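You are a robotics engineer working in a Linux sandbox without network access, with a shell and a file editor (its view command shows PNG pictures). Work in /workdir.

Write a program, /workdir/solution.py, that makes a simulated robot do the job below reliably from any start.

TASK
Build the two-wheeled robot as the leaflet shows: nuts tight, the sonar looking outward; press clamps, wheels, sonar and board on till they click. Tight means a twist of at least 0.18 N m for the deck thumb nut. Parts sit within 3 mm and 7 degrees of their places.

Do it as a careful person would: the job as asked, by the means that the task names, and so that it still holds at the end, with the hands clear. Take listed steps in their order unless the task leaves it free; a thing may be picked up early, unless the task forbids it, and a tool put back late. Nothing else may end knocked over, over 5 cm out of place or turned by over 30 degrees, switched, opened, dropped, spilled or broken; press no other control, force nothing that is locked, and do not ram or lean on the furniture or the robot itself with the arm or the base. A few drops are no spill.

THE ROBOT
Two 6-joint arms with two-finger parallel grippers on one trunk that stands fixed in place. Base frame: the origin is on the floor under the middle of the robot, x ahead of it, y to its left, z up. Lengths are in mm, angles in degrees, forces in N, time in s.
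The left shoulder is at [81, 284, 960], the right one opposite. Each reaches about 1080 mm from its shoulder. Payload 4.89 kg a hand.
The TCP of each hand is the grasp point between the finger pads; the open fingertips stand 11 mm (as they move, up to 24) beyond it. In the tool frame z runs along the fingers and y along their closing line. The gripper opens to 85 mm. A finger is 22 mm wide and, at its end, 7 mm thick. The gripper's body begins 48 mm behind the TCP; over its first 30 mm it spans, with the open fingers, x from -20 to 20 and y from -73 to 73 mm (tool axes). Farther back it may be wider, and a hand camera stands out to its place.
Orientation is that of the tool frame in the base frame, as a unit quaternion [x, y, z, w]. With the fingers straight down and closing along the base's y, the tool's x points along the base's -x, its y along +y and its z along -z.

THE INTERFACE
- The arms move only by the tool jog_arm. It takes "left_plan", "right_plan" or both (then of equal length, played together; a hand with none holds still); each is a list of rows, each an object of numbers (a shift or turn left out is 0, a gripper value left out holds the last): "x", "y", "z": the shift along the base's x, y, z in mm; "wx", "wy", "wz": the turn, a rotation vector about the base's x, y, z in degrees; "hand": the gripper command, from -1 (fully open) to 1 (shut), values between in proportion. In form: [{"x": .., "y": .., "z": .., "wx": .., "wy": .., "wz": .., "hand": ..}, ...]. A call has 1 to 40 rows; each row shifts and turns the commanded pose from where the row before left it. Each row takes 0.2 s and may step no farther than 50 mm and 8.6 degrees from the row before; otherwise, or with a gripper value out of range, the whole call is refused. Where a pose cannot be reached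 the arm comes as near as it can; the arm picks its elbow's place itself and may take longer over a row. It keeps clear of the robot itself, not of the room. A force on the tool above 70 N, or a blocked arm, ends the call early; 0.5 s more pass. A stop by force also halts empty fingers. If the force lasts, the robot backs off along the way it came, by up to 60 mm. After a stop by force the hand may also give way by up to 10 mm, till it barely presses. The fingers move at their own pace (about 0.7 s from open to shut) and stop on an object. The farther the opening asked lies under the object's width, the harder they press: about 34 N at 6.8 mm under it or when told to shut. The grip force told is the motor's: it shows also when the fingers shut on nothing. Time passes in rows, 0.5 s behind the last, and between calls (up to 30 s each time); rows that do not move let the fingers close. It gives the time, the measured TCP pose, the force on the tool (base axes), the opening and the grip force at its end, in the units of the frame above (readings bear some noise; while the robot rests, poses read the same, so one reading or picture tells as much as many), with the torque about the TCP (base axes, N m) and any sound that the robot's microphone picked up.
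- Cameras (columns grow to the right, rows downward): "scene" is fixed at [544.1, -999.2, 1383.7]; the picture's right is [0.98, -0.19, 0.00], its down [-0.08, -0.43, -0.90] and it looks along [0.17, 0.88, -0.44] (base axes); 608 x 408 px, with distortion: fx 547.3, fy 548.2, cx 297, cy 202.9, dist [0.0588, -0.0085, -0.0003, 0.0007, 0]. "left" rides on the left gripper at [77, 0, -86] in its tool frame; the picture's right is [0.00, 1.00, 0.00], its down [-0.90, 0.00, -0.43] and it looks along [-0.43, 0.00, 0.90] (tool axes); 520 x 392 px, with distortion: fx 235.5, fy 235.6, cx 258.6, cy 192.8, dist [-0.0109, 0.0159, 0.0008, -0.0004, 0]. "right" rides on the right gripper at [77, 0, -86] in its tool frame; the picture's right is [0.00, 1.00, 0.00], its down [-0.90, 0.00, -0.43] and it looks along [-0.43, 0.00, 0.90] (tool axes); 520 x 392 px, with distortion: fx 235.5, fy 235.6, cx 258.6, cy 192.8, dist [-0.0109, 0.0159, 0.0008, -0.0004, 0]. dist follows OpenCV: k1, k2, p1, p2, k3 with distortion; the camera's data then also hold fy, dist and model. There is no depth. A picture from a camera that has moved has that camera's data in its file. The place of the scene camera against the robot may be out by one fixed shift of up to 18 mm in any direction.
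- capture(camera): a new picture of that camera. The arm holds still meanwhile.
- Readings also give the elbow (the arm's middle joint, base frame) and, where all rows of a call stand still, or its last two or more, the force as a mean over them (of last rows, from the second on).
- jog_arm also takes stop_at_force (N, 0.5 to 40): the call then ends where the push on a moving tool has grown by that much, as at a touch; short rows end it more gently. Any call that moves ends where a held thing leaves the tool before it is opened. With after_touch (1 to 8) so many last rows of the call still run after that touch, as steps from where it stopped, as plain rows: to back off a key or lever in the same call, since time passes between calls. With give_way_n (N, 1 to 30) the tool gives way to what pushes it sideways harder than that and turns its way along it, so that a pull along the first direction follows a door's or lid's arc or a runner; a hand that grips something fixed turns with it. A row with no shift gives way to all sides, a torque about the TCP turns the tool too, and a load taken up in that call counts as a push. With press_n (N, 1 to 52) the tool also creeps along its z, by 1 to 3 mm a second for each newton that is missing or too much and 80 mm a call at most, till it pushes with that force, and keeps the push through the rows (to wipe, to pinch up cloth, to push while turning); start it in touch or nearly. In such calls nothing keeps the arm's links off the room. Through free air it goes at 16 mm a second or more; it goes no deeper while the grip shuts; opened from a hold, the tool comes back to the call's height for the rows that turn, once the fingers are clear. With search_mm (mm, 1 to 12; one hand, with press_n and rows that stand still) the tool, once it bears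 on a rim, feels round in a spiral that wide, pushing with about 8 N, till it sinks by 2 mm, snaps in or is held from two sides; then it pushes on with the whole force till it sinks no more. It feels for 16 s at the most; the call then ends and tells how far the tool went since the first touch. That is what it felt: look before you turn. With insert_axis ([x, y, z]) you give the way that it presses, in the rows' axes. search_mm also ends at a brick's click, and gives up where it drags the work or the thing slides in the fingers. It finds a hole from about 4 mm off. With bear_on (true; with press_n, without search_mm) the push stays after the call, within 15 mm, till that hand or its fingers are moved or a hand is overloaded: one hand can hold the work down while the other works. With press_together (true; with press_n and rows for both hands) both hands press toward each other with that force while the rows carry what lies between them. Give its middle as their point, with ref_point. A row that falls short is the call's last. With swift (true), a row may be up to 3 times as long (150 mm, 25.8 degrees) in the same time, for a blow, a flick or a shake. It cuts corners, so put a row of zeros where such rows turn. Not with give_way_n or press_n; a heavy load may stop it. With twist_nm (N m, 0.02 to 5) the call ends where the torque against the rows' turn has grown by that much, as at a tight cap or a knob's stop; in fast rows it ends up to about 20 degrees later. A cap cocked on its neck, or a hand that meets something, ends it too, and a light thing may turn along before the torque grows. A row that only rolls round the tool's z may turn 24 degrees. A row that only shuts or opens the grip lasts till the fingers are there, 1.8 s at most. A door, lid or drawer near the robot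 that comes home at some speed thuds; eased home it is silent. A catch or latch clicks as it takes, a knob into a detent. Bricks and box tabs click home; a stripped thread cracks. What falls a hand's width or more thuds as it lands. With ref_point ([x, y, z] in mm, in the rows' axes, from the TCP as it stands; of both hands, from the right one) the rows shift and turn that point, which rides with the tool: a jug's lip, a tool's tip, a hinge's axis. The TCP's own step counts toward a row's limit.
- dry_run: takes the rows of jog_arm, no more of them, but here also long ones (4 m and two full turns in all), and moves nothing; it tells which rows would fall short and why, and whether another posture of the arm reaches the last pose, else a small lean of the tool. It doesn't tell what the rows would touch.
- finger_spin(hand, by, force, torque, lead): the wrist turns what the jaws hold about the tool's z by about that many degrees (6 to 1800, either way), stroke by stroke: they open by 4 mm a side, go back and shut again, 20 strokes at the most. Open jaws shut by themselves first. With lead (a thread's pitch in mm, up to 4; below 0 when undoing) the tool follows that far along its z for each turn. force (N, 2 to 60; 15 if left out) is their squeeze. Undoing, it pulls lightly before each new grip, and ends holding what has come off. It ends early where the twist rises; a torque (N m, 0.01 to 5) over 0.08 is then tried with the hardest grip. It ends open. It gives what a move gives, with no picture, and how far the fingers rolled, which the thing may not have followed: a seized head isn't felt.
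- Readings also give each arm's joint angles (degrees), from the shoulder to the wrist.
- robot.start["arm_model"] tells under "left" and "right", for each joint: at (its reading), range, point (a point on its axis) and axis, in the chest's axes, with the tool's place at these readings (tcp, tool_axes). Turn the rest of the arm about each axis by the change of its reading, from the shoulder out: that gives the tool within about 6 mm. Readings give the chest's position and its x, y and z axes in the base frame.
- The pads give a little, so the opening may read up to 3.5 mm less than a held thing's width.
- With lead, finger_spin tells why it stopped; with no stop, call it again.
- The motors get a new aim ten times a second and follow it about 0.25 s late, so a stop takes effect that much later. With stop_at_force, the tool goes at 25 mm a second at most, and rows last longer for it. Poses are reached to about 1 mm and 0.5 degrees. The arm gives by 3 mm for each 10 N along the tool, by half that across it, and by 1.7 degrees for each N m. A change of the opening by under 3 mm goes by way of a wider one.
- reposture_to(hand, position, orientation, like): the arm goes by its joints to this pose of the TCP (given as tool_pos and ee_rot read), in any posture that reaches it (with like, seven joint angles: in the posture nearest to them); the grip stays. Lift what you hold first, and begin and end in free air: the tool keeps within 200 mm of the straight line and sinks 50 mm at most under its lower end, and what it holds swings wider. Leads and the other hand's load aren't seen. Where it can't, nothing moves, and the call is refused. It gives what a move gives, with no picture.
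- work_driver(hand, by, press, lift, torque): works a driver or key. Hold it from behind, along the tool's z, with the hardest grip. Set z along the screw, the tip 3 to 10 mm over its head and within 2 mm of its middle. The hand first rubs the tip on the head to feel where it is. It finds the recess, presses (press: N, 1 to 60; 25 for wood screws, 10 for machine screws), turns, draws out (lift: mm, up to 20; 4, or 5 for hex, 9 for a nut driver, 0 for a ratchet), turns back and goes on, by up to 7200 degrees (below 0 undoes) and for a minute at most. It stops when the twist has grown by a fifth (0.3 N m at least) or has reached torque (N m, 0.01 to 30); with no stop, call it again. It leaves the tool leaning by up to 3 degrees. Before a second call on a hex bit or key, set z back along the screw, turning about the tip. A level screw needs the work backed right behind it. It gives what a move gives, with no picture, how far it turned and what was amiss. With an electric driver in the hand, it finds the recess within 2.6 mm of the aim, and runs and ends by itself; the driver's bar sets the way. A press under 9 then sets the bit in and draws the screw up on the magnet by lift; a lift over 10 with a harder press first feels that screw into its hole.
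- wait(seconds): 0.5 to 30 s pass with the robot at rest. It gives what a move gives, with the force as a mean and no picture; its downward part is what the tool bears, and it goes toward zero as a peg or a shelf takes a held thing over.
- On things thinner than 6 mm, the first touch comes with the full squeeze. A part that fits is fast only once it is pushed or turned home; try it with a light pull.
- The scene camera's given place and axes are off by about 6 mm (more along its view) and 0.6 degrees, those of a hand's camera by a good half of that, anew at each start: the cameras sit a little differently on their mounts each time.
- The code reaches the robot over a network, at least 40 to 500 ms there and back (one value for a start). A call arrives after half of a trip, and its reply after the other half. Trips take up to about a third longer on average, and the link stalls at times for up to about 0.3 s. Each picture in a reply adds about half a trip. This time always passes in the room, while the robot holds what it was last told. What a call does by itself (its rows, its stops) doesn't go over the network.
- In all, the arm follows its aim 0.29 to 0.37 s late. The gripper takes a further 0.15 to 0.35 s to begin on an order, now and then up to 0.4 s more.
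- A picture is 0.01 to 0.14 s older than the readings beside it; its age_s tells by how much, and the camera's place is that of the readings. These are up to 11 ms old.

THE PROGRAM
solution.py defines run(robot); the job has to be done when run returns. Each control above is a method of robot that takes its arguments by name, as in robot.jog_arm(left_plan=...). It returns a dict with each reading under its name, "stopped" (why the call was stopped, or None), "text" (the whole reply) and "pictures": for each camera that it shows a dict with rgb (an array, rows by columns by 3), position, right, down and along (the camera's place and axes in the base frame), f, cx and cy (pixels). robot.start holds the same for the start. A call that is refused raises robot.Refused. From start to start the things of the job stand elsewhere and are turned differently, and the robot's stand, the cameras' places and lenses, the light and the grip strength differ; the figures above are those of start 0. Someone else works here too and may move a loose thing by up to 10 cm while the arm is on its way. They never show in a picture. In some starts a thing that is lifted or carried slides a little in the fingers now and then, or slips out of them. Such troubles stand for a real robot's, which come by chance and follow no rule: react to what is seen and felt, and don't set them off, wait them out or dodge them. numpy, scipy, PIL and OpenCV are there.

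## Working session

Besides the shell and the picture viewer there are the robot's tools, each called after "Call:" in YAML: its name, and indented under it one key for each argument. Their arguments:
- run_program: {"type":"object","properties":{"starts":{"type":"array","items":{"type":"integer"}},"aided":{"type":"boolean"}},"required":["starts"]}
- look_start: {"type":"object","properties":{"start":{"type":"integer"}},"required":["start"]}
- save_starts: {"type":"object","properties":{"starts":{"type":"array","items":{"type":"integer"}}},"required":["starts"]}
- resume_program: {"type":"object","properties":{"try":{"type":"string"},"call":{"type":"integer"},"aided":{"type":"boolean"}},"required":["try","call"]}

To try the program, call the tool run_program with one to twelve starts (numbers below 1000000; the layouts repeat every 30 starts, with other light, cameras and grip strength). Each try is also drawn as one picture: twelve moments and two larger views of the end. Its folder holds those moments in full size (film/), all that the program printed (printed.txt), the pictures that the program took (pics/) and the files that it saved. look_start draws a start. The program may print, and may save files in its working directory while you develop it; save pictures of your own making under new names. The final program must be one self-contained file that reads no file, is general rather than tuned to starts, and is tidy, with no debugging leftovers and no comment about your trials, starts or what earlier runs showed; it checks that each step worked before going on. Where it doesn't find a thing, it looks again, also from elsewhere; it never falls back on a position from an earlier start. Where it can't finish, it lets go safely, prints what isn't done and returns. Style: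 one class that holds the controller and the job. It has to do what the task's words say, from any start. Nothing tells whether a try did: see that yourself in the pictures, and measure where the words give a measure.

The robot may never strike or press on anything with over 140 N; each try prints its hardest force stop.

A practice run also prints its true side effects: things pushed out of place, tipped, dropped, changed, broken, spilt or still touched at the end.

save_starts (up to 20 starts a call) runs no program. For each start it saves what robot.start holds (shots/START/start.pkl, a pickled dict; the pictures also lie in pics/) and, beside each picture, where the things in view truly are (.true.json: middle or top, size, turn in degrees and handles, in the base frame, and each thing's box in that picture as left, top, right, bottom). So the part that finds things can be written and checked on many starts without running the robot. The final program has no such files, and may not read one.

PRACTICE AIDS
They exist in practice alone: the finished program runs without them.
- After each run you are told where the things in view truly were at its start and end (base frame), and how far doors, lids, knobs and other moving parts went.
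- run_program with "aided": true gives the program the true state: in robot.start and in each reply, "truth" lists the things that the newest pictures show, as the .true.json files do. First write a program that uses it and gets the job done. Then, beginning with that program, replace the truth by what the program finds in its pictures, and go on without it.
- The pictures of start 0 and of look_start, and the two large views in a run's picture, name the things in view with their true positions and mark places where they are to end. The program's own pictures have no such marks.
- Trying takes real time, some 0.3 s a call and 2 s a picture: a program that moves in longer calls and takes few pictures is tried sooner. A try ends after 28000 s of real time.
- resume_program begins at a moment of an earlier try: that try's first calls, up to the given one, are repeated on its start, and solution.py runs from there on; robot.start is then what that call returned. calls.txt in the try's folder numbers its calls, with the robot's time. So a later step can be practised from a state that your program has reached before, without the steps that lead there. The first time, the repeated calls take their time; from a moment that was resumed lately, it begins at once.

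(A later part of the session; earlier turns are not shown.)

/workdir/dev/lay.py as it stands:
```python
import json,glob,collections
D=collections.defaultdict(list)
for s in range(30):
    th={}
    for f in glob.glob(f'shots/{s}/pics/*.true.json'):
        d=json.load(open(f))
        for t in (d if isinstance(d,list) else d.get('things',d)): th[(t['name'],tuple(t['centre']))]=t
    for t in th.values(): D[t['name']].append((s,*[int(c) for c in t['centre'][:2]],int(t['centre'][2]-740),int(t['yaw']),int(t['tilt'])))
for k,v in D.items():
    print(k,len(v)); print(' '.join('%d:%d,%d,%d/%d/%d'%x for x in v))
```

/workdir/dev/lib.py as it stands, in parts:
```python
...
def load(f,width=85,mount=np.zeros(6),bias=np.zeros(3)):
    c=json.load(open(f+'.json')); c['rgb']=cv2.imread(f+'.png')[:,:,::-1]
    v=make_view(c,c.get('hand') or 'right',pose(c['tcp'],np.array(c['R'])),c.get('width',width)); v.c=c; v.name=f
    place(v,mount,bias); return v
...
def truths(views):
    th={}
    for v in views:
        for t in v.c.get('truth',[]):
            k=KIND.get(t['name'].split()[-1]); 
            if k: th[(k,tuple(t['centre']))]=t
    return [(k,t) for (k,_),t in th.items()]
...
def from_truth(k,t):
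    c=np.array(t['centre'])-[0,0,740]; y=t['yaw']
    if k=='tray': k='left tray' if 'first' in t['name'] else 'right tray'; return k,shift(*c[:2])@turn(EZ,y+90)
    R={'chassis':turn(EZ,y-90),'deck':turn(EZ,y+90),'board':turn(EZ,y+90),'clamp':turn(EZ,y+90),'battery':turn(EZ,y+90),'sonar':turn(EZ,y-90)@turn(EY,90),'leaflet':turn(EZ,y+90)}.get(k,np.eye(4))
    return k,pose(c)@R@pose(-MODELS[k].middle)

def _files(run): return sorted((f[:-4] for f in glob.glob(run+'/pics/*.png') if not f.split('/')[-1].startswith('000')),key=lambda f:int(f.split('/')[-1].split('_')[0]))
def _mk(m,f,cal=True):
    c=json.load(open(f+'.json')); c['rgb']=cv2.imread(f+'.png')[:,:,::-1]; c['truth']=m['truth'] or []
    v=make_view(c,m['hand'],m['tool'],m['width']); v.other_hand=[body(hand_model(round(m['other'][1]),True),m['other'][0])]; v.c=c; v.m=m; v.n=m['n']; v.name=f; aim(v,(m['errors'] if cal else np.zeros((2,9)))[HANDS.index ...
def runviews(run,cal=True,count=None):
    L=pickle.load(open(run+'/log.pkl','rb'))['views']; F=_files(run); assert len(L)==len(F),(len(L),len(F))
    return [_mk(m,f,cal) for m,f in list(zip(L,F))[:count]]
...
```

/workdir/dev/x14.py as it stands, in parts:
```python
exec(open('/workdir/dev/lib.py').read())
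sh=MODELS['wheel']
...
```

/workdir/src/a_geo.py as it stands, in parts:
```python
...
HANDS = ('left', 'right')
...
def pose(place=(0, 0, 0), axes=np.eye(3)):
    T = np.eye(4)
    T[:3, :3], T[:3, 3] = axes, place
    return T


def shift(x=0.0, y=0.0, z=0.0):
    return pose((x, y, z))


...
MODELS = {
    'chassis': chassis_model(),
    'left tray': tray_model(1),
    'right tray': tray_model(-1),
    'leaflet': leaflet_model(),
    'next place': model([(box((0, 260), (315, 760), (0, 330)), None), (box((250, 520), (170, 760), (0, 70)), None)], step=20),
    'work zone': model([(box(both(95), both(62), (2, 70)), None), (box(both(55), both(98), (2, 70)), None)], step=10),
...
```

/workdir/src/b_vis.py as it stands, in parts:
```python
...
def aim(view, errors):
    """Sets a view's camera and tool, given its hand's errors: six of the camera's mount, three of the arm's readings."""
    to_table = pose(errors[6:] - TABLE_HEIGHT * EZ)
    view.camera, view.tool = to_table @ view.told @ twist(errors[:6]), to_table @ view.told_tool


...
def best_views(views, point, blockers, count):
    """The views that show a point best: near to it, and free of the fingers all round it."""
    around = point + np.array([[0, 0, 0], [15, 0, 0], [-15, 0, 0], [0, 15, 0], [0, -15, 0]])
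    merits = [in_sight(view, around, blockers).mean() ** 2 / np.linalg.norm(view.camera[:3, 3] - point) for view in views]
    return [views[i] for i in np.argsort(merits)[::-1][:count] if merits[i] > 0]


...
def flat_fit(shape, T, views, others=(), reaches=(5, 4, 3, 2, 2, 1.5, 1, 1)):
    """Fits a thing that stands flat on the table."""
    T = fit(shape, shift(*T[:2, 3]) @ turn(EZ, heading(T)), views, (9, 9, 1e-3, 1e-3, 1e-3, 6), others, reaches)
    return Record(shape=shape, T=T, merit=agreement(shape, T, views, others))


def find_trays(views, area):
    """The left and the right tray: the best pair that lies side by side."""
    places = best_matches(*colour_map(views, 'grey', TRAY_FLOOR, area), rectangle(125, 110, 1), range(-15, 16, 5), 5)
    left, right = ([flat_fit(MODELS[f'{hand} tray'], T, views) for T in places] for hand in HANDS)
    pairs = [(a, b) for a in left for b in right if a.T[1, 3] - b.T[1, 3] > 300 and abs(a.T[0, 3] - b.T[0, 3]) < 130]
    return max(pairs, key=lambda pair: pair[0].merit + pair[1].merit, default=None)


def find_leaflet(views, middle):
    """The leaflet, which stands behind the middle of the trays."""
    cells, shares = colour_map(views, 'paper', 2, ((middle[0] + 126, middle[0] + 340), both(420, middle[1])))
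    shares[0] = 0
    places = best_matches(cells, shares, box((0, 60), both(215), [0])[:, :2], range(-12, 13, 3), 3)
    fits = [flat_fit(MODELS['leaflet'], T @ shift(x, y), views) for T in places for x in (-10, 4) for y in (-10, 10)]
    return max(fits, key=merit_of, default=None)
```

```bash
cd /workdir; python dev/sum.py 028_ | cut -c1-900; grep -E "^    (spin|A|B|grip)|steady|stopped" runs/028_start1031/trace.txt | sed "s/'//g; s/, / /g" | cut -c1-210 | tail -45
```

```text
028_start1031 | prep#55 Pr:son put 2 Pl:cha put 2 | pill#93 Pr -0 | pill#118 Pl 0 | deck#141 Pl6>0 [stopped in row 5 (left hand): the held thing left the tool; ] !!deck slipped out of finger#154 | deck#159 s.87 Pl6>0 [stopped in row 10 (left hand): the held thing left the tool;] !!deck slipped out of finger#175 | deck#181 s.79 Pl7>0 1 | nut#206 Pr 0 1 st [the force on the tool passed its limit at 70 N (the readings] !!nut is not tight#254 | nut#260 2 st [the grip shut on nothing 37.0] !!nut is not tight#277 | nut#284 2 st | nut#317 Pl 0 1 st |end
028_start1032 | prep#147 Pr:cla put 2 Pl:cla50>40g2.7 put 2 Pl:cha put 2 | pill#209 Prg4.5 !!pillar cannot be gripped#225 (…) |end
028_start1035 | prep#76 !!sonar cannot be gripped#82 | prep#88 Pr:pil40>50g4.5 4 !!fingers met something on their#101 | prep#106 Pr:cha put 2 | pill#126 Pr40>50g4.5 Pr40>50g4.5 !!pillar cannot be gripped#151 (…) |end
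028_start1037 | prep#78 Pr:bat put [stopped in row 12 (right hand): the held thing left the tool] !!battery slipped out of fin#96 | prep#102 !!pillar cannot be gripped#107 | prep#114 !!pillar cannot be gripped#119 | prep#123 Pr:cha put 2 | pill#147 Pr 0 | pill#171 Prg0.9 !!fingers did not close on p#189 (…) |end
   #154 stopped stopped in row 5 (left hand): the held thing left the tool; the commanded pose is now the measured one 
   #175 stopped stopped in row 10 (left hand): the held thing left the tool; the commanded pose is now the measured one 
  #237 steady right [-71.7 48.2 33.4|139.4 0.1 29.9] [-7.3 -1.2 20.1]
    spin t649 roll -150 w39 [590.9 30.0 83.5] [0.7 -1.0 -0.7] [-0.02 -0.04 -0.01] | H [699.2 -16.7 33.2] [-4.1 -0.8 20.8] [([626.0 30.0 770.0] -89.0)]
    spin t719 roll -150 w40 [590.4 29.5 82.0] [0.2 -0.6 0.1] [-0.01 0.0 -0.01] | H [699.4 -16.6 33.2] [-2.4 -0.2 20.0] [([626.0 30.0 770.0] -89.0)]
    A t788 roll -55 w39 [591.8 32.5 84.1] [-0.7 0.4 -1.0] [0.0 0.0 -0.01] | H [699.6 -16.4 33.3] [-0.5 0.7 19.4] [([628.0 32.0 770.0] -91.0)]
   #251 stopped the force on the tool passed its limit at 70 N (the readings are from after the stop); the commanded pose is now the measured one 80.0
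    spin t800 roll -118 w0 [592.3 32.2 86.7] [-1.2 -0.2 1.9] [-0.02 0.03 -0.01] | H [699.9 -16.8 33.5] [1.0 -0.2 1.2] [([629.0 32.0 770.0] -91.0)]
  #253 unsteady [-0.5 0.1 1.7]
  #266 steady right [-60.0 48.8 31.4|129.4 0.3 1.1] [-3.6 -0.7 20.1]
   #274 stopped the grip shut on nothing 37.0
    spin t877 roll 76 w0 [592.6 33.1 87.2] [-0.9 -0.4 1.2] [-0.02 0.02 0.01] | H [689.2 -17.8 31.7] [0.1 0.1 20.3] [([630.0 32.0 770.0] -91.0)]
  #276 unsteady [0.6 -1.9 20.0]
  #292 steady right [-60.2 49.9 31.3|129.5 -0.1 1.6] [-6.3 -2.4 22.3]
    grip t933 roll 0 w26 [594.6 31.7 84.3] [1.2 -0.6 0.3] [0.03 0.01 -0.04] | H [689.6 -18.7 31.7] [-4.0 0.1 18.6] [([630.0 31.0 771.0] -92.0)]
    B0 t936 roll -15 w26 [594.7 32.3 84.5] [0.9 1.6 2.0] [0.11 -0.04 0.16] | H [689.9 -18.8 31.6] [-3.0 0.6 19.6] [([631.0 31.0 771.0] -92.0)]
    B1 t939 roll -30 w26 [594.7 32.5 84.4] [-0.9 1.9 1.2] [0.15 -0.07 0.13] | H [690.0 -19.0 31.6] [-2.7 -0.9 18.6] [([631.0 31.0 771.0] -92.0)]
    B2 t941 roll -45 w26 [594.7 32.2 84.8] [2.1 1.1 2.0] [0.02 -0.04 0.16] | H [690.0 -19.4 31.5] [-1.5 -0.5 20.2] [([631.0 31.0 772.0] -92.0)]
    B3 t944 roll -60 w26 [595.1 32.1 85.5] [2.3 1.2 2.4] [0.05 -0.03 0.16] | H [690.0 -19.7 31.4] [-2.9 -0.7 19.5] [([631.0 30.0 773.0] -92.0)]
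    B4 t947 roll -75 w26 [595.9 32.4 85.3] [5.3 0.4 1.4] [-0.04 -0.11 0.15] | H [690.0 -19.8 31.4] [-2.8 -2.0 20.4] [([631.0 30.0 773.0] -92.0)]
    B5 t949 roll -90 w26 [596.2 31.8 84.5] [8.0 -1.0 0.5] [-0.01 -0.09 0.17] | H [689.9 -19.5 31.5] [-2.2 -0.3 20.7] [([631.0 30.0 772.0] -92.0)]
    B6 t952 roll -105 w26 [595.8 31.3 84.3] [5.0 -1.0 0.3] [0.01 -0.09 0.14] | H [689.7 -19.3 31.6] [-2.8 -0.7 21.2] [([631.0 31.0 772.0] -92.0)]
    B7 t954 roll -120 w26 [594.6 32.0 84.1] [1.9 -1.3 0.1] [0.03 -0.02 0.07] | H [689.6 -19.2 31.6] [-2.1 -1.4 19.6] [([632.0 32.0 772.0] -93.0)]
    B8 t958 roll -135 w26 [594.6 32.0 84.6] [-1.8 0.9 -0.2] [0.12 0.08 0.1] | H [689.8 -19.4 31.5] [-1.1 -0.8 19.7] [([632.0 32.0 772.0] -94.0)]
    B9 t961 roll -150 w26 [594.4 32.5 84.7] [1.1 0.5 1.6] [0.0 -0.05 0.13] | H [689.9 -19.5 31.5] [-1.1 -1.4 18.5] [([633.0 32.0 772.0] -94.0)]
    B10 t963 roll -165 w26 [594.6 32.4 84.9] [-0.4 2.2 1.4] [0.06 -0.01 0.11] | H [689.9 -19.7 31.4] [-1.5 -2.4 18.6] [([633.0 32.0 773.0] -94.0)]
    B11 t966 roll -175 w26 [594.5 31.0 85.5] [-0.1 3.3 1.5] [0.16 -0.06 0.15] | H [689.9 -19.9 31.3] [-0.8 -2.4 19.7] [([632.0 31.0 773.0] -94.0)]
  #314 unsteady [-1.9 -2.0 20.3]
  #354 steady right [65.6 -38.8 33.3|-139.0 0.1 94.1] [-2.6 -3.5 20.7]
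    spin t1139 roll -150 w39 [696.4 29.3 83.8] [0.0 0.1 -0.4] [0.02 0.03 -0.01] | H [570.0 77.6 33.3] [-1.8 -1.9 21.0] [([632.0 34.0 770.0] -94.0)]
    spin t1211 roll -150 w39 [696.7 29.9 83.5] [-0.8 0.4 0.0] [0.01 0.0 -0.02] | H [570.1 77.8 33.3] [-0.5 -2.7 21.0] [([633.0 34.0 770.0] -94.0)]
    grip t1218 roll -0 w26 [697.2 29.8 83.6] [-0.4 -0.8 0.3] [-0.01 0.03 0.04] | H [570.1 77.9 33.3] [-1.5 -1.7 21.4] [([633.0 34.0 770.0] -94.0)]
    B0 t1220 roll -15 w26 [697.3 30.1 83.6] [1.0 0.1 -0.5] [0.0 0.03 0.01] | H [570.1 77.9 33.3] [-2.0 -0.9 19.3] [([633.0 34.0 770.0] -94.0)]
    B1 t1223 roll -30 w26 [697.1 29.8 83.5] [2.0 0.2 -0.8] [0.01 -0.02 -0.03] | H [570.1 77.9 33.3] [-0.5 -1.6 19.8] [([633.0 34.0 770.0] -94.0)]
    B2 t1225 roll -45 w26 [697.1 30.0 83.6] [1.6 0.3 0.1] [0.03 0.02 0.01] | H [569.9 77.9 33.1] [-0.7 -1.5 20.8] [([633.0 34.0 770.0] -94.0)]
    B3 t1228 roll -60 w26 [696.8 29.9 83.7] [0.7 -0.6 0.6] [-0.02 0.01 0.06] | H [569.9 77.9 33.1] [0.0 -1.4 21.0] [([633.0 34.0 770.0] -94.0)]
    B4 t1232 roll -75 w26 [696.8 30.1 83.7] [-2.0 0.0 -0.6] [0.02 0.01 0.12] | H [570.0 77.9 33.1] [-1.5 -1.1 21.1] [([633.0 34.0 770.0] -94.0)]
    B5 t1234 roll -90 w26 [697.0 30.3 83.6] [-2.3 1.6 -0.5] [0.0 0.08 0.11] | H [570.0 77.8 33.1] [-1.4 -2.1 19.9] [([633.0 34.0 770.0] -94.0)]
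    B6 t1237 roll -105 w26 [696.9 30.0 83.7] [1.3 0.6 0.3] [-0.01 -0.02 0.08] | H [570.0 77.8 33.1] [-1.5 -0.4 20.7] [([633.0 34.0 770.0] -94.0)]
    B7 t1240 roll -120 w26 [696.8 29.9 83.6] [0.5 -1.1 2.2] [0.0 -0.03 0.13] | H [570.0 77.8 33.1] [-1.8 -1.1 21.8] [([633.0 34.0 770.0] -94.0)]
    B8 t1243 roll -134 w26 [696.5 29.8 83.6] [1.0 0.3 0.3] [0.01 -0.02 0.1] | H [570.0 77.8 33.1] [-0.5 -1.3 21.3] [([633.0 34.0 770.0] -94.0)]
    B9 t1246 roll -150 w26 [697.1 30.0 83.8] [0.8 -0.4 0.1] [0.01 -0.02 0.11] | H [570.0 77.9 33.1] [-0.6 -0.9 20.8] [([633.0 34.0 770.0] -94.0)]
    B10 t1249 roll -165 w26 [696.5 29.8 83.8] [-0.2 -0.5 0.5] [0.0 -0.02 0.11] | H [570.0 77.8 33.1] [-1.4 -0.7 21.0] [([632.0 34.0 770.0] -94.0)]
    B11 t1252 roll -175 w26 [696.8 28.5 83.7] [1.6 1.6 0.0] [0.08 -0.01 0.03] | H [570.0 77.8 33.1] [-1.7 -1.5 19.7] [([632.0 33.0 770.0] -94.0)]
  #380 unsteady [-1.1 -2.4 20.2]
```

```bash
cd /workdir && for s in 1032 1035 1037; do echo == $s; grep -v "^    [a-z]" runs/028_start$s/trace.txt | sed "s/'//g; s/, / /g; s/^  //" | grep -v "chassis True" | awk '/search/{printf "%s(%s)%s ", $2,$3,substr($4,2); next} {print}' | cut -c1-420 | head -24; done
```

```text
== 1032
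t0 #0 survey 
chassis(16)0.39 deck(16)0.76 battery(16)0.69 board(16)0.70 sonar(16)0.75 wheel(16)0.78 wheel(16)0.69 motor(16)0.62 motor(16)0.58 clamp(16)0.64 clamp(16)0.63 nut(16)0.69 nut(16)0.72 pillar(16)0.63 pillar(16)one pillar(28)one pillar(40)0.50 t311 survey [[1.8 -1.8 -5.7 -0.1 -0.4 -0.1 0.0 -0.4 0.3] [3.6 0.2 2.2 -0.4 -0.0 0.3 -0.0 0.4 0.7]] [791.  18.   0.]
t311 #147 prepare 
#153 refine clamp True [683.6 -3.4 14.3|0.0 0.0 102.9] d0.3 [0.68 0.70] truth[0.4 0.4 -0.3]
#153 pick clamp right w28 g0.0 cost1.3 lean 0>0 roll -11>-8 open 44>38
#157 refine clamp True [683.6 -3.4 14.4|0.0 0.0 102.9] d0.1 [0.68 0.69 0.70] truth[0.4 0.4 -0.4]
#161 put [790.8 -181.6 18.2|0.0 0.0 90.0]
#164 feel 4.2 [-0.2 0.1 4.2] [-0.3 0.0 0.4] [0.0 -0.01 -0.03] True 28.3
#172 refine clamp True [670.7 86.1 14.5|130.4 -90.0 -52.9] d0.9 [0.64 0.71] truth[0.3 -0.1 -0.5]
#172 pick clamp left w22 g2.7 cost8.5 lean 50>40 roll -59>5 open 38>32
#175 refine clamp True [670.7 85.9 14.3|111.5 -90.0 -33.9] d0.3 [0.64 0.69 0.83] truth[0.3 0.1 -0.3]
#179 put [790.8 218.4 18.2|0.0 0.0 0.0]
#182 feel 3.9 [0.1 -0.6 3.9] [-0.7 0.2 0.4] [0.02 -0.01 0.02] True 21.7
#189 pick chassis left w6 g0.0 cost1.5 lean 0>0 roll -44>-66 open 22>16
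weight [0.6 -0.4 -0.6]
#197 put [675.8 18.4 0.0|0.0 0.0 180.0]
#201 feel 4.1 [-0.6 0.8 4.1] [0.6 -0.3 0.0] [0.02 -0.07 -0.02] True 5.6
t447 #209 do_step pillar
#215 refine pillar True [673.4 -221.8 5.1|80.7 -90.0 8.7] d3.3 [0.53 0.65] truth[60.6 -176.2 10.9]
#215 pick pillar right w16 g4.5 cost7.7 lean 0>0 roll 84>-16 open 23>26
#218 refine pillar True [673.1 -219.0 0.4|165.1 -78.8 -71.4] d5.5 [0.60 0.52 0.41] truth[60.9 -179.0 15.6]
#225 refine pillar True [674.1 -219.7 -0.2|-134.7 -77.0 -130.3] d1.4 [0.51 0.59] truth[59.9 -178.3 16.2]
#225 SETBACK the pillar cannot be gripped
t540 #231 do_step pillar
== 1035
t0 #0 survey 
chassis(16)0.60 deck(16)0.72 battery(16)0.67 board(16)0.67 sonar(16)0.59 wheel(16)0.72 wheel(16)0.68 motor(16)0.68 motor(16)0.63 clamp(16)0.67 clamp(16)0.71 nut(16)0.68 nut(16)0.57 pillar(16)0.73 pillar(16)0.52 t167 survey [[-0.2 -0.5 -1.7 0.0 0.5 -0.0 0.1 -0.6 -0.3] [2.2 4.0 -4.0 -0.3 -0.1 -0.2 -0.1 0.6 0.2]] [798. -82.  -0.]
t167 #76 prepare 
#82 refine sonar True [645.9 78.4 9.2|-107.8 90.0 91.6] d0.6 [0.54 0.56] truth[-16.5 -315.4 1.9]
#82 SETBACK the sonar cannot be gripped
t255 #88 prepare 
#94 refine pillar True [690.5 -318.1 8.5|87.7 -90.0 2.9] d2.2 [0.76 0.68] truth[24.5 2.1 11.5]
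#94 pick pillar right w16 g4.5 cost10.0 lean 40>50 roll 75>9 open 32>26
#97 refine pillar True [690.4 -318.3 8.7|78.3 -90.0 11.6] d0.2 [0.77 0.70 0.19] truth[24.6 2.3 11.3]
#100 feel 5.9 [-0.8 -0.1 5.9] [-0.8 0.9 1.0] [0.01 0.0 0.02] True 33.6
#101 SETBACK the fingers met something on their way down
t297 #106 prepare 
#110 pick chassis right w6 g0.0 cost1.8 lean 0>0 roll 67>-106 open 22>16
weight [-0.9 -0.7 -1.8]
#117 put [767.0 -94.3 -0.0|0.0 0.0 180.0]
#119 feel 3.9 [0.3 0.8 3.9] [-0.5 -0.6 0.3] [-0.04 0.07 0.01] True 5.6
t342 #126 do_step pillar
#132 refine pillar True [690.4 -318.2 8.5|90.0 0.0 0.2] d0.2 [0.54 0.58] truth[18.6 -3.8 3.5]
#132 pick pillar right w16 g4.5 cost10.2 lean 40>50 roll 75>-14 open 32>26
#135 refine pillar False [690.4 -318.2 8.5|90.0 0.0 0.2] d0.0 [0.54 0.58 0.19] truth[18.6 -3.8 3.5]
#142 refine pillar True [690.4 -318.2 8.5|90.0 0.0 0.1] d0.1 [0.53 0.57] truth[18.6 -3.8 3.5]
#142 pick pillar right w16 g4.5 cost10.2 lean 40>50 roll 75>-14 open 32>26
#145 refine pillar True [693.7 -322.2 -0.1|79.6 -23.5 -0.3] d10.0 [0.50 0.45 0.17] truth[15.3 0.2 12.1]
#151 refine pillar True [693.0 -322.6 0.2|67.2 -23.9 3.2] d0.9 [0.51 0.39] truth[16.0 0.6 11.8]
== 1037
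t0 #0 survey 
chassis(16)0.58 deck(16)0.80 battery(16)0.74 board(16)0.66 sonar(16)0.78 wheel(16)0.72 wheel(16)0.76 motor(16)0.64 motor(16)0.57 clamp(16)0.70 clamp(16)0.64 nut(16)0.81 nut(16)0.53 pillar(16)0.68 pillar(16)0.48 t169 survey [[1.9 -0.8 2.1 0.4 -0.1 0.2 0.4 -0.3 -0.1] [-1.2 -0.1 -5.9 0.0 0.2 0.0 -0.4 0.3 1.0]] [ 697. -123.    0.]
t169 #78 prepare 
#85 refine battery True [580.5 -124.0 10.4|0.0 -0.0 104.6] d0.4 [0.62 0.66] truth[0.5 -0.0 -0.4]
#85 pick battery right w50 g0.0 cost1.2 lean 0>0 roll 88>18 open 66>60
#89 refine battery True [580.8 -123.8 10.3|0.0 -0.0 104.6] d0.3 [0.60 0.67 0.74] truth[0.2 -0.2 -0.3]
#95 put [536.9 -23.3 10.0|0.0 0.0 -135.0]
 #96 stopped stopped in row 12 (right hand): the held thing left the tool; the commanded pose is now the measured one 
#96 SETBACK the battery slipped out of the fingers
t250 #102 prepare 
#107 refine pillar True [579.4 -395.1 4.9|71.8 -90.0 29.1] d1.3 [0.48 0.69] truth[-18.4 217.1 11.1]
#107 SETBACK the pillar cannot be gripped
t307 #114 prepare 
#119 refine pillar True [578.1 -394.9 5.3|76.5 -90.0 26.7] d1.3 [0.39 0.66] truth[-17.1 216.9 10.7]
#119 SETBACK the pillar cannot be gripped
t360 #123 prepare 
#127 pick chassis right w6 g0.0 cost1.4 lean 0>0 roll 76>75 open 22>16
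weight [-0.2 0.3 -1.7]
#135 put [665.9 -123.3 0.0|0.0 0.0 180.0]
#139 feel 4.0 [0.4 0.4 4.0] [0.9 -0.2 0.5] [-0.06 0.08 0.01] True 5.4
t408 #147 do_step pillar
#151 refine pillar True [561.2 -179.1 15.8|-0.0 0.0 5.8] d0.3 [0.64 0.58] truth[-0.2 1.1 0.2]
#151 pick pillar right w16 g0.0 cost1.0 lean 0>0 roll -6>-16 open 32>26
#155 refine pillar True [561.2 -179.0 16.3|0.0 0.0 -4.2] d0.5 [0.63 0.61 0.48] truth[-0.2 1.0 -0.3]
```

```bash
cd /workdir && python dev/lay.py | grep -A1 -E "pillar|sonar|clamp|nut" | cut -c1-1500 | sed 's/[0-9]*:-\?[0-9]*,-\?[0-9]*,//g; s/\/-\?[0-9]*\//\//g' | python -c "
import sys,collections
for l in sys.stdin:
    w=l.split(); print(l.strip() if '/' not in l else dict(collections.Counter(w)))"; cat > dev/mkset.py <<'EOF'
# builds the survey test set: one entry per start, with calibrated views, fixtures, chassis and truth
exec(open('/workdir/dev/lib.py').read())
import os
os.makedirs('/workdir/dev/set',exist_ok=True)
for run in sorted(glob.glob('/workdir/runs/0*'),reverse=True):
    s=run.split('start')[1]; out=f'/workdir/dev/set/{s}.pkl'
    if os.path.exists(out) or not os.path.exists(run+'/log.pkl'): continue
    try:
        L=pickle.load(open(run+'/log.pkl','rb'))['views']; F=_files(run); assert len(L)==len(F) and len(L)>20 and L[-1]['errors'].any() and L[0]['truth']
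        for m in L: m.setdefault('other',(shift(0,0,900),85))
    except Exception as e: continue
    E=L[-1]['errors']; V=[_mk(m,f) for m,f in zip(L[:16],F[:16])]
    for v in V: aim(v,E[HANDS.index(v.hand)])
    T=find_trays(V,((400,1100),(-640,600))); mid=(T[0].T[:3,3]+T[1].T[:3,3])/2; lf=find_leaflet(V,mid)
    tr=truths(V); k,C=from_truth(*[(k,t) for k,t in tr if k=='chassis'][0]); C=flat_fit(MODELS[k],C,best_views(V,C[:3,3],[],5)).T
    pickle.dump(dict(run=run,E=E,fix=[('left tray',T[0].T),('right tray',T[1].T),('next place',pose(T[0].T[:3,3])),('leaflet',lf.T),('chassis',C)],mid=mid,truth=tr),open(out,'wb')); print(s,end=' ',flush=True)
EOF
OMP_NUM_THREADS=1 python dev/mkset.py
```

```text
deck pillar 60
{'16/0': 43, '20/0': 17}
--
motor clamp 60
{'14/0': 39, '18/0': 14, '16/9': 6, '11/90': 1}
--
deck thumb nut 60
{'7/0': 43, '11/0': 17}
--
sonar head 30
{'11/90': 6, '7/90': 21, '15/84': 1, '9/99': 1, '9/97': 1}
1037 1035 1032 1036 1034 1033 1031 1030 1029 1026 1022 1021 1028 1027 1024 1020 
```

```bash
cd /workdir && wc -l src/*.py && cat src/a_geo.py
```

```text
  310 src/a_geo.py
  353 src/b_vis.py
  162 src/c_plan.py
  606 src/d_job.py
 1431 total
"""Builds the two-wheeled robot of the leaflet.

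Every part is a small solid model. The models are fitted to the edges in the hand cameras'
pictures, and they serve to plan grips and paths that touch nothing else.
Lengths are in mm and angles in degrees. Poses are 4 x 4 matrices in the table's frame,
which has the base's x and y, and z = 0 on the table top.
"""
import functools
import itertools
import re
from types import SimpleNamespace as Record

import cv2
import numpy as np
from scipy.spatial import ConvexHull
from scipy.spatial.transform import Rotation

EX, EY, EZ = np.eye(3)
TABLE_HEIGHT = 740.0
TRAY_FLOOR = 4.0
CELL = 2.0
BELIEVABLE, CONVINCING = 0.45, 0.66
HANDS = ('left', 'right')
SIDES = {'left': 1, 'right': -1}


# ---------------------------------------------------------------- poses

def unit(v):
    return v / np.maximum(np.linalg.norm(v, axis=-1, keepdims=True), 1e-9)


def pose(place=(0, 0, 0), axes=np.eye(3)):
    T = np.eye(4)
    T[:3, :3], T[:3, 3] = axes, place
    return T


def shift(x=0.0, y=0.0, z=0.0):
    return pose((x, y, z))


def turn(axis, angle=1.0):
    return pose(axes=cv2.Rodrigues(np.radians(angle) * np.asarray(axis, float))[0])


def twist(v):
    """A shift (first three numbers) and a rotation vector (last three) as a pose."""
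    return pose(v[:3]) @ turn(v[3:])


def inverse(T):
    return pose(-T[:3, 3] @ T[:3, :3], T[:3, :3].T)


def moved(T, points):
    return points @ T[:3, :3].T + T[:3, 3]


def rotation_vector(R):
    return np.degrees(Rotation.from_matrix(R[:3, :3]).as_rotvec())


def distance(A, B):
    return np.linalg.norm(A[:3, 3] - B[:3, 3])


def angle_between(a, b):
    return np.degrees(np.arccos(np.clip(a @ b, -1, 1)))


def heading(T):
    return np.degrees(np.arctan2(T[1, 0], T[0, 0]))


def swing(a, b):
    """The shortest rotation that takes the direction a to b."""
    return turn(unit(np.cross(a, b) + 1e-6 * np.cross(a, (1, 0.001, 0))), angle_between(a, b))


# ---------------------------------------------------------------- solid models

def rectangle(x, y, radius):
    arc = np.radians(np.linspace(0, 90, 6))
    corner = np.c_[x - radius + radius * np.cos(arc), y - radius + radius * np.sin(arc)]
    return np.vstack([corner, corner[::-1] * (-1, 1), -corner, corner[::-1] * (1, -1)])


def circle(radius, a=0.0, b=0.0):
    arc = np.linspace(0, 2 * np.pi, 12 if radius < 4 else 24, endpoint=False)
    return np.c_[a + radius * np.cos(arc), b + radius * np.sin(arc)]


def ring(outline, level, axis=2):
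    return np.roll(np.c_[outline, np.full(len(outline), level)], (axis + 1) % 3, axis=1)


def prism(outline, low, high, axis=2):
    return np.vstack([ring(outline, low, axis), ring(outline, high, axis)])


def box(xs, ys, zs):
    return np.array(list(itertools.product(xs, ys, zs)), float)


def bevelled_box(xs, ys, zs, bevel):
    limits = np.sort([xs, ys, zs])
    return np.vstack([box(*limits + np.outer(inward, (1, -1))) for inward in bevel * (1 - np.eye(3))])


def both(size, middle=0.0):
    return middle - size, middle + size


def model(solids, lines=(), step=1.5):
    """A model from convex solids (corners, colour) and closed lines drawn on them (corners, normal)."""
    planes, edges, spots, colours = [], [], [], []

    def add_edge(a, b, left, right, drawn):
        count = max(1, round(np.linalg.norm(b - a) / step))
        sharp = drawn or left @ right < 0.8
        edges.extend(np.r_[a + (b - a) * (i + 0.5) / count, unit(b - a), left, right, sharp] for i in range(count))

    chance = np.random.default_rng(0)
    for corners, colour in solids:
        hull = ConvexHull(corners)
        normals = hull.equations[:, :3]
        planes.append(np.unique(hull.equations.round(4), axis=0))
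        for i, (triangle, neighbours) in enumerate(zip(hull.simplices, hull.neighbors)):
            for k, j in enumerate(neighbours):
                if j > i and normals[i] @ normals[j] < 0.9999:
                    add_edge(*corners[np.delete(triangle, k)], normals[i], normals[j], False)
            a, b, c = corners[triangle]
            count = chance.poisson(np.linalg.norm(np.cross(b - a, c - a)) / (10 * step ** 2)) if colour else 0
            spots.extend(np.r_[mix @ corners[triangle], normals[i]] for mix in chance.dirichlet((1, 1, 1), count))
            colours += [colour] * count
    for line, normal in lines:
        for a, b in zip(line, np.roll(line, -1, axis=0)):
            add_edge(a, b, normal, normal, True)
    edges, spots = np.array(edges), np.reshape(spots, (-1, 6))
    corners = np.vstack([corners for corners, _ in solids])
    middle = (corners.min(0) + corners.max(0)) / 2
    return Record(solids=solids, corners=corners, middle=middle, radius=np.linalg.norm(corners - middle, axis=1).max(),
                  probes=np.vstack([corners, edges[::2, :3]]),
                  planes=np.vstack(planes).astype(np.float32), first=np.cumsum([0] + [len(p) for p in planes[:-1]]),
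                  points=edges[:, :3], tangents=edges[:, 3:6], left=edges[:, 6:9], right=edges[:, 9:12],
                  sharp=edges[:, 12] > 0, spots=spots[:, :3], normals=spots[:, 3:], colours=np.array(colours))


def body(shape, T):
    """A model at a pose."""
    return Record(shape=shape, T=T)


def middle_of(thing):
    return moved(thing.T, thing.shape.middle)


def lowest(shape, T):
    return (shape.corners @ T[2, :3]).min() + T[2, 3]


def outside_by(shape, points):
    """How far each point lies outside the model, at least; negative within it."""
    height = shape.planes[:, :3] @ points.T.astype(np.float32) + shape.planes[:, 3:]
    return np.maximum.reduceat(height, shape.first).min(0)


def hides(shape, points, eye):
    """Which of the points the model hides from the eye."""
    height = shape.planes[:, :3] @ points.T.astype(np.float32) + shape.planes[:, 3:] + np.float32(0.05)
    rate = (shape.planes[:, :3] @ eye + shape.planes[:, 3]).astype(np.float32)[:, None] - height
    cut = -height / np.where(abs(rate) < 1e-6, np.float32(1e-6), rate)
    enter = np.maximum.reduceat(np.where(rate < -1e-6, cut, 0), shape.first)
    leave = np.minimum.reduceat(np.where(rate < -1e-6, 1, cut), shape.first)
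    return (np.maximum(enter, 0) < np.minimum(leave, 1)).any(0)


def chassis_model():
    """x points to the front, where the sonar's socket is."""
    solids = [(prism(rectangle(79, 49, 16.3), 8, 12), 'red'), (box(both(6.35, 68.2), both(13.35), (12, 22)), 'black'),
              (box(both(11), both(46.5), (12, 16)), 'red'), (box(both(11), both(2.8), (16, 22)), 'red')]
    solids += [(prism(circle(2.8, x), 12, 60), None) for x in STUDS]
    for s in (-1, 1):
        solids += [(box(both(13.5), (46.5 * s, 49 * s), (12, 22)), 'red'), (box((11 * s, 13.5 * s), both(14.2), (12, 24)), 'red'),
                   (box(both(18.4, -35), (25.9 * s, 28.4 * s), (12, 16)), 'red'),
                   (box((15.9 * s - 35, 18.4 * s - 35), both(28.4), (12, 16)), 'red')]
        solids += [(box((11 * q, 13.5 * q), (37.8 * s, 46.5 * s), (12, 24)), 'red') for q in (-1, 1)]
        solids += [(box(both(4, 63.5 * q), both(4, 35 * s), (0, 8)), None) for q in (-1, 1)]
    arrow = np.array([[0, 0], [-11, 8], [-11, 3], [-20, 3], [-20, -3], [-11, -3], [-11, -8]]) + (46.2, -28)
    mouth = rectangle(3.5, 10.5, 0.1)[::6] + (68.2, 0)
    return model(solids, [(ring(arrow, 12), EZ), (ring(mouth, 22), EZ)], 2.5)


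def tray_model(side):
    """The left (1) or the right (-1) tray with its holders."""
    solids = [(box(both(125), both(110), (0, TRAY_FLOOR)), 'grey'), (prism(circle(2.8, 0, -70 * side), 4, 14), None),
              (box(both(18, -65), both(11, 70 * side), (4, 9)), None)]
    for s in (-1, 1):
        solids += [(box((122 * s, 125 * s), both(110), (4, 14)), 'grey'), (box(both(125), (107 * s, 110 * s), (4, 14)), 'grey')]
    if side > 0:
        solids += [(box((48, 98), both(3, y), (4, 13)), None) for y in (55, -15)]
    else:
        solids.append((box(both(6.5, 75), both(14, 55), (4, 14)), None))
    return model(solids, step=4)


def leaflet_model():
    """The origin is the middle of the sheet's lower edge; x points to the back."""
    return model([(prism(np.array([[0, 0], [265, 153], [0, 200]]), -210, 210, 1), 'paper')], step=8)


STUDS = (36.0, -64.0)
MODELS = {
    'chassis': chassis_model(),
    'left tray': tray_model(1),
    'right tray': tray_model(-1),
    'leaflet': leaflet_model(),
    'next place': model([(box((0, 260), (315, 760), (0, 330)), None), (box((250, 520), (170, 760), (0, 70)), None)], step=20),
    'work zone': model([(box(both(95), both(62), (2, 70)), None), (box(both(55), both(98), (2, 70)), None)], step=10),
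    'holder room': model([(box((-70, 30), (-80, -10), (60, 250)), None)], step=20),
    'battery': model([(bevelled_box(both(14.95), both(24.95), both(10), 3), 'teal')]),
    'motor': model([(bevelled_box(both(9.9), (-2.1, 14), both(9.9), 1.1), 'yellow'), (prism(circle(9.9), -23.1, -1.5, 1), None),
                    (prism(circle(9.9), -26.9, -23.1, 1), 'black'), (prism(circle(3.3), 14, 18.2, 1), None),
                    (np.vstack([prism(circle(2.1), 18.2, 27.9, 1), ring(circle(0.9), 29.2, 1)]), None)]),
    'clamp': model([(bevelled_box(both(14.1), both(11), (11.2, 14.2), 0.7), 'black')]
                   + [(bevelled_box((10.9 * s, 14.1 * s), both(11), both(14.2), 0.7), 'black') for s in (-1, 1)]),
    'wheel': model([(prism(circle(25.8), -8, 8, 1), 'black'), (prism(circle(19), 7, 8.1, 1), 'yellow'),
                    (prism(circle(19), -8.1, -7, 1), 'grey')]),
    'sonar': model([(box((-2.7, 0), both(22.9), both(11.4)), 'blue'), (box(both(2.5), both(10), (-23.3, -11.4)), 'black')]
                   + [(prism(circle(7.85, 12.9 * s), 0, 10.9, 0), None) for s in (-1, 1)],
                   [(ring(circle(6.2, 12.9 * s), 10.9, 0), EX) for s in (-1, 1)]),
    'pillar': model([(prism(circle(8), -16, 16), 'white')], [(ring(circle(3.3), 16 * s), EZ * s) for s in (-1, 1)]),
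    'deck': model([(prism(rectangle(64, 27, 12.4), 0, 5), 'blue')]
                  + [(box(both(20.3), both(3.25, 16 * s), (5, 12)), 'black') for s in (-1, 1)],
                  [(ring(circle(3.55, x), z), normal) for x in (-50, 50) for z, normal in ((5, EZ), (0, -EZ))], 2),
    'nut': model([(prism(circle(12.7), -7, 7), 'brass')], [(ring(circle(3.3), 7 * s), EZ * s) for s in (-1, 1)]),
    'board': model([(box(both(25), both(21), (8.3, 9.9)), 'green'), (box(both(12), both(9), (9.9, 18.8)), None)]
                   + [(box(both(17), both(1.2, 16 * s), (0, 8.3)), None) for s in (-1, 1)]),
}


def tip_length(width):
    """How far the fingertips stand beyond the TCP at an opening."""
    return np.sqrt(57.5 ** 2 - (width / 2 - 5.7) ** 2) - 33


@functools.lru_cache(maxsize=None)
def hand_model(width, whole):
    """The gripper in the tool frame; if whole, with its body and camera."""
    inner, tip = width / 2, tip_length(width)
    solids = [box(both(20), both(38), (-80, -48))]
    for s in (-1, 1):
        links = np.array([[inner + 1, tip - 36], [inner + 15, tip - 34], [inner + 30, tip - 42], [min(inner, 8), -52],
                          [63 + width / 8, -62 - width / 4], [30, -98]]) * (s, 1)
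        solids += [box(both(11), (inner * s, (inner + 6.5) * s), (tip - 37.5, tip)),
                   box(both(7.5), ((inner + 6.5) * s, (inner + 12.5) * s), (tip - 45, tip - 7)), prism(links, -19, 19, 0)]
    if whole:
        solids += [prism(circle(40), -150, -80), prism(circle(50), -300, -150), box((-56, 0), both(30), (-118, -79)),
                   box((0, 98), both(30), (-116, -81))]
    return model([(corners, None) for corners in solids], step=30)


# ---------------------------------------------------------------- the kinds of parts

def turns(axis, count):
    return [turn(axis, 360 * i / count) for i in range(count)]


def kind_of(name, colour, ups, likes, pinches, count=1, believable=BELIEVABLE, leeway=4.0):
    """A kind of thing.

    ups: its axes that may point up when it lies still, the usual one first.
    likes: the turns that leave it looking the same.
    pinches: (closing axis, width, point between the pads, how far the fingertips pass that point), the best first.
    believable, leeway: the least agreement of a fit, and how deep it may seem to sink into other things.
    """
    shape, grips = MODELS[name], []
    for rank, (axis, width, point, depth) in enumerate(pinches):
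        for about, side, aside in itertools.product(turns(axis, 36), (1, -1), (0, -4.5, 4.5)):
            along = moved(about, -EZ if abs(axis[2]) < 0.5 else EX)
            T = pose(point, np.c_[np.cross(side * axis, along), side * axis, along]) @ shift(aside, 0, depth - tip_length(width))
            grips.append(Record(T=T, width=width, cost=0.9 * rank + 0.6 * abs(aside)))
    rests = [shift(z=-moved(swing(up, EZ), shape.corners)[:, 2].min()) @ swing(up, EZ) for up in ups]
    return Record(name=name, shape=shape, colour=colour, count=count, believable=believable, leeway=leeway, rests=rests,
                  likes=np.array(likes), grips=grips, tools=np.array(likes) @ np.array([grip.T for grip in grips])[:, None])


HALF = turns(EZ, 2)
ROUND = [a @ b for a in turns(EZ, 12) for b in turns(EX, 2)]
KINDS = {kind.name: kind for kind in [
    kind_of('chassis', 'red', [EZ], [np.eye(4)],
            [(moved(about, EX), 5.6, (x, 0, 48), 10) for x in STUDS for about in turns(EZ, 8)[:4]], believable=0.25, leeway=15),
    kind_of('deck', 'blue', [EZ, -EZ], HALF, [(EY, 38.5, (0, 0, 9), 2.5), (EY, 54, (0, 0, 2.5), 3), (EY, 54, (0, 0, 2.5), 0),
                                              (EY, 38.5, (0, 0, 9), 0), (EY, 54, (0, 0, 2.5), -3)], leeway=5.6),
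    kind_of('battery', 'teal', [EZ, EX, EY], [a @ b for a in HALF for b in turns(EX, 2)],
            [(EY, 50, (0, 0, 0), 3), (EX, 30, (0, 0, 0), 3), (EY, 50, (0, 0, 0), -2), (EX, 30, (0, 0, 0), -2), (EZ, 20, (0, 0, 0), 3)]),
    kind_of('board', 'green', [EZ, -EZ, EY], HALF,
            [(EY, 18, (0, 0, 14.5), 3), (EX, 24, (0, 0, 14.5), 3)]
            + [(axis, width, (0, 0, 9.1), depth) for depth in (4, 0) for axis, width in ((EY, 42), (EX, 50))]),
    kind_of('sonar', 'blue', [-EX, EX, EY, -EY, -EZ], [np.eye(4)],
            [(EY, 46, (-1.4, 0, 0), 4.5), (EY, 46, (-1.4, 0, 0), 1), (EZ, 35, (-1, 0, -6), 5), (EX, 14, (4.2, 0, 0), 5)]),
    kind_of('wheel', 'black', [EZ, EY, -EY], turns(EY, 24),
            [(EX, 51.6, (0, 0, 0), 8), (EX, 51.6, (0, 6, 0), 4), (EX, 51.6, (0, -6, 0), 4)], 2),
    kind_of('motor', 'yellow', [EZ, EY], turns(EY, 4), [(EX, 20, (0, 3, 5), 5.5), (EX, 20, (0, 3, 5), 2)], 2),
    kind_of('clamp', 'black', [EZ, EY, EX, -EZ], HALF,
            [(EX, 28.2, (0, 0, 8), 3), (EX, 28.2, (0, 0, 8), -1), (EX, 28.2, (0, 0, 0), 0), (EY, 22, (0, 0, 8), 3)], 2),
    kind_of('nut', 'brass', [EZ, EX], ROUND, [(EX, 25.6, (0, 0, 0), 3), (EX, 25.6, (0, 0, 0), 0), (EX, 25.6, (0, 0, 0), -3)], 2),
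    kind_of('pillar', 'white', [EZ, EX], ROUND, [(EX, 16, (0, 0, 8), 6), (EX, 16, (0, 0, 8), 1), (EX, 16, (0, 0, 0), -2)], 2),
]}
```

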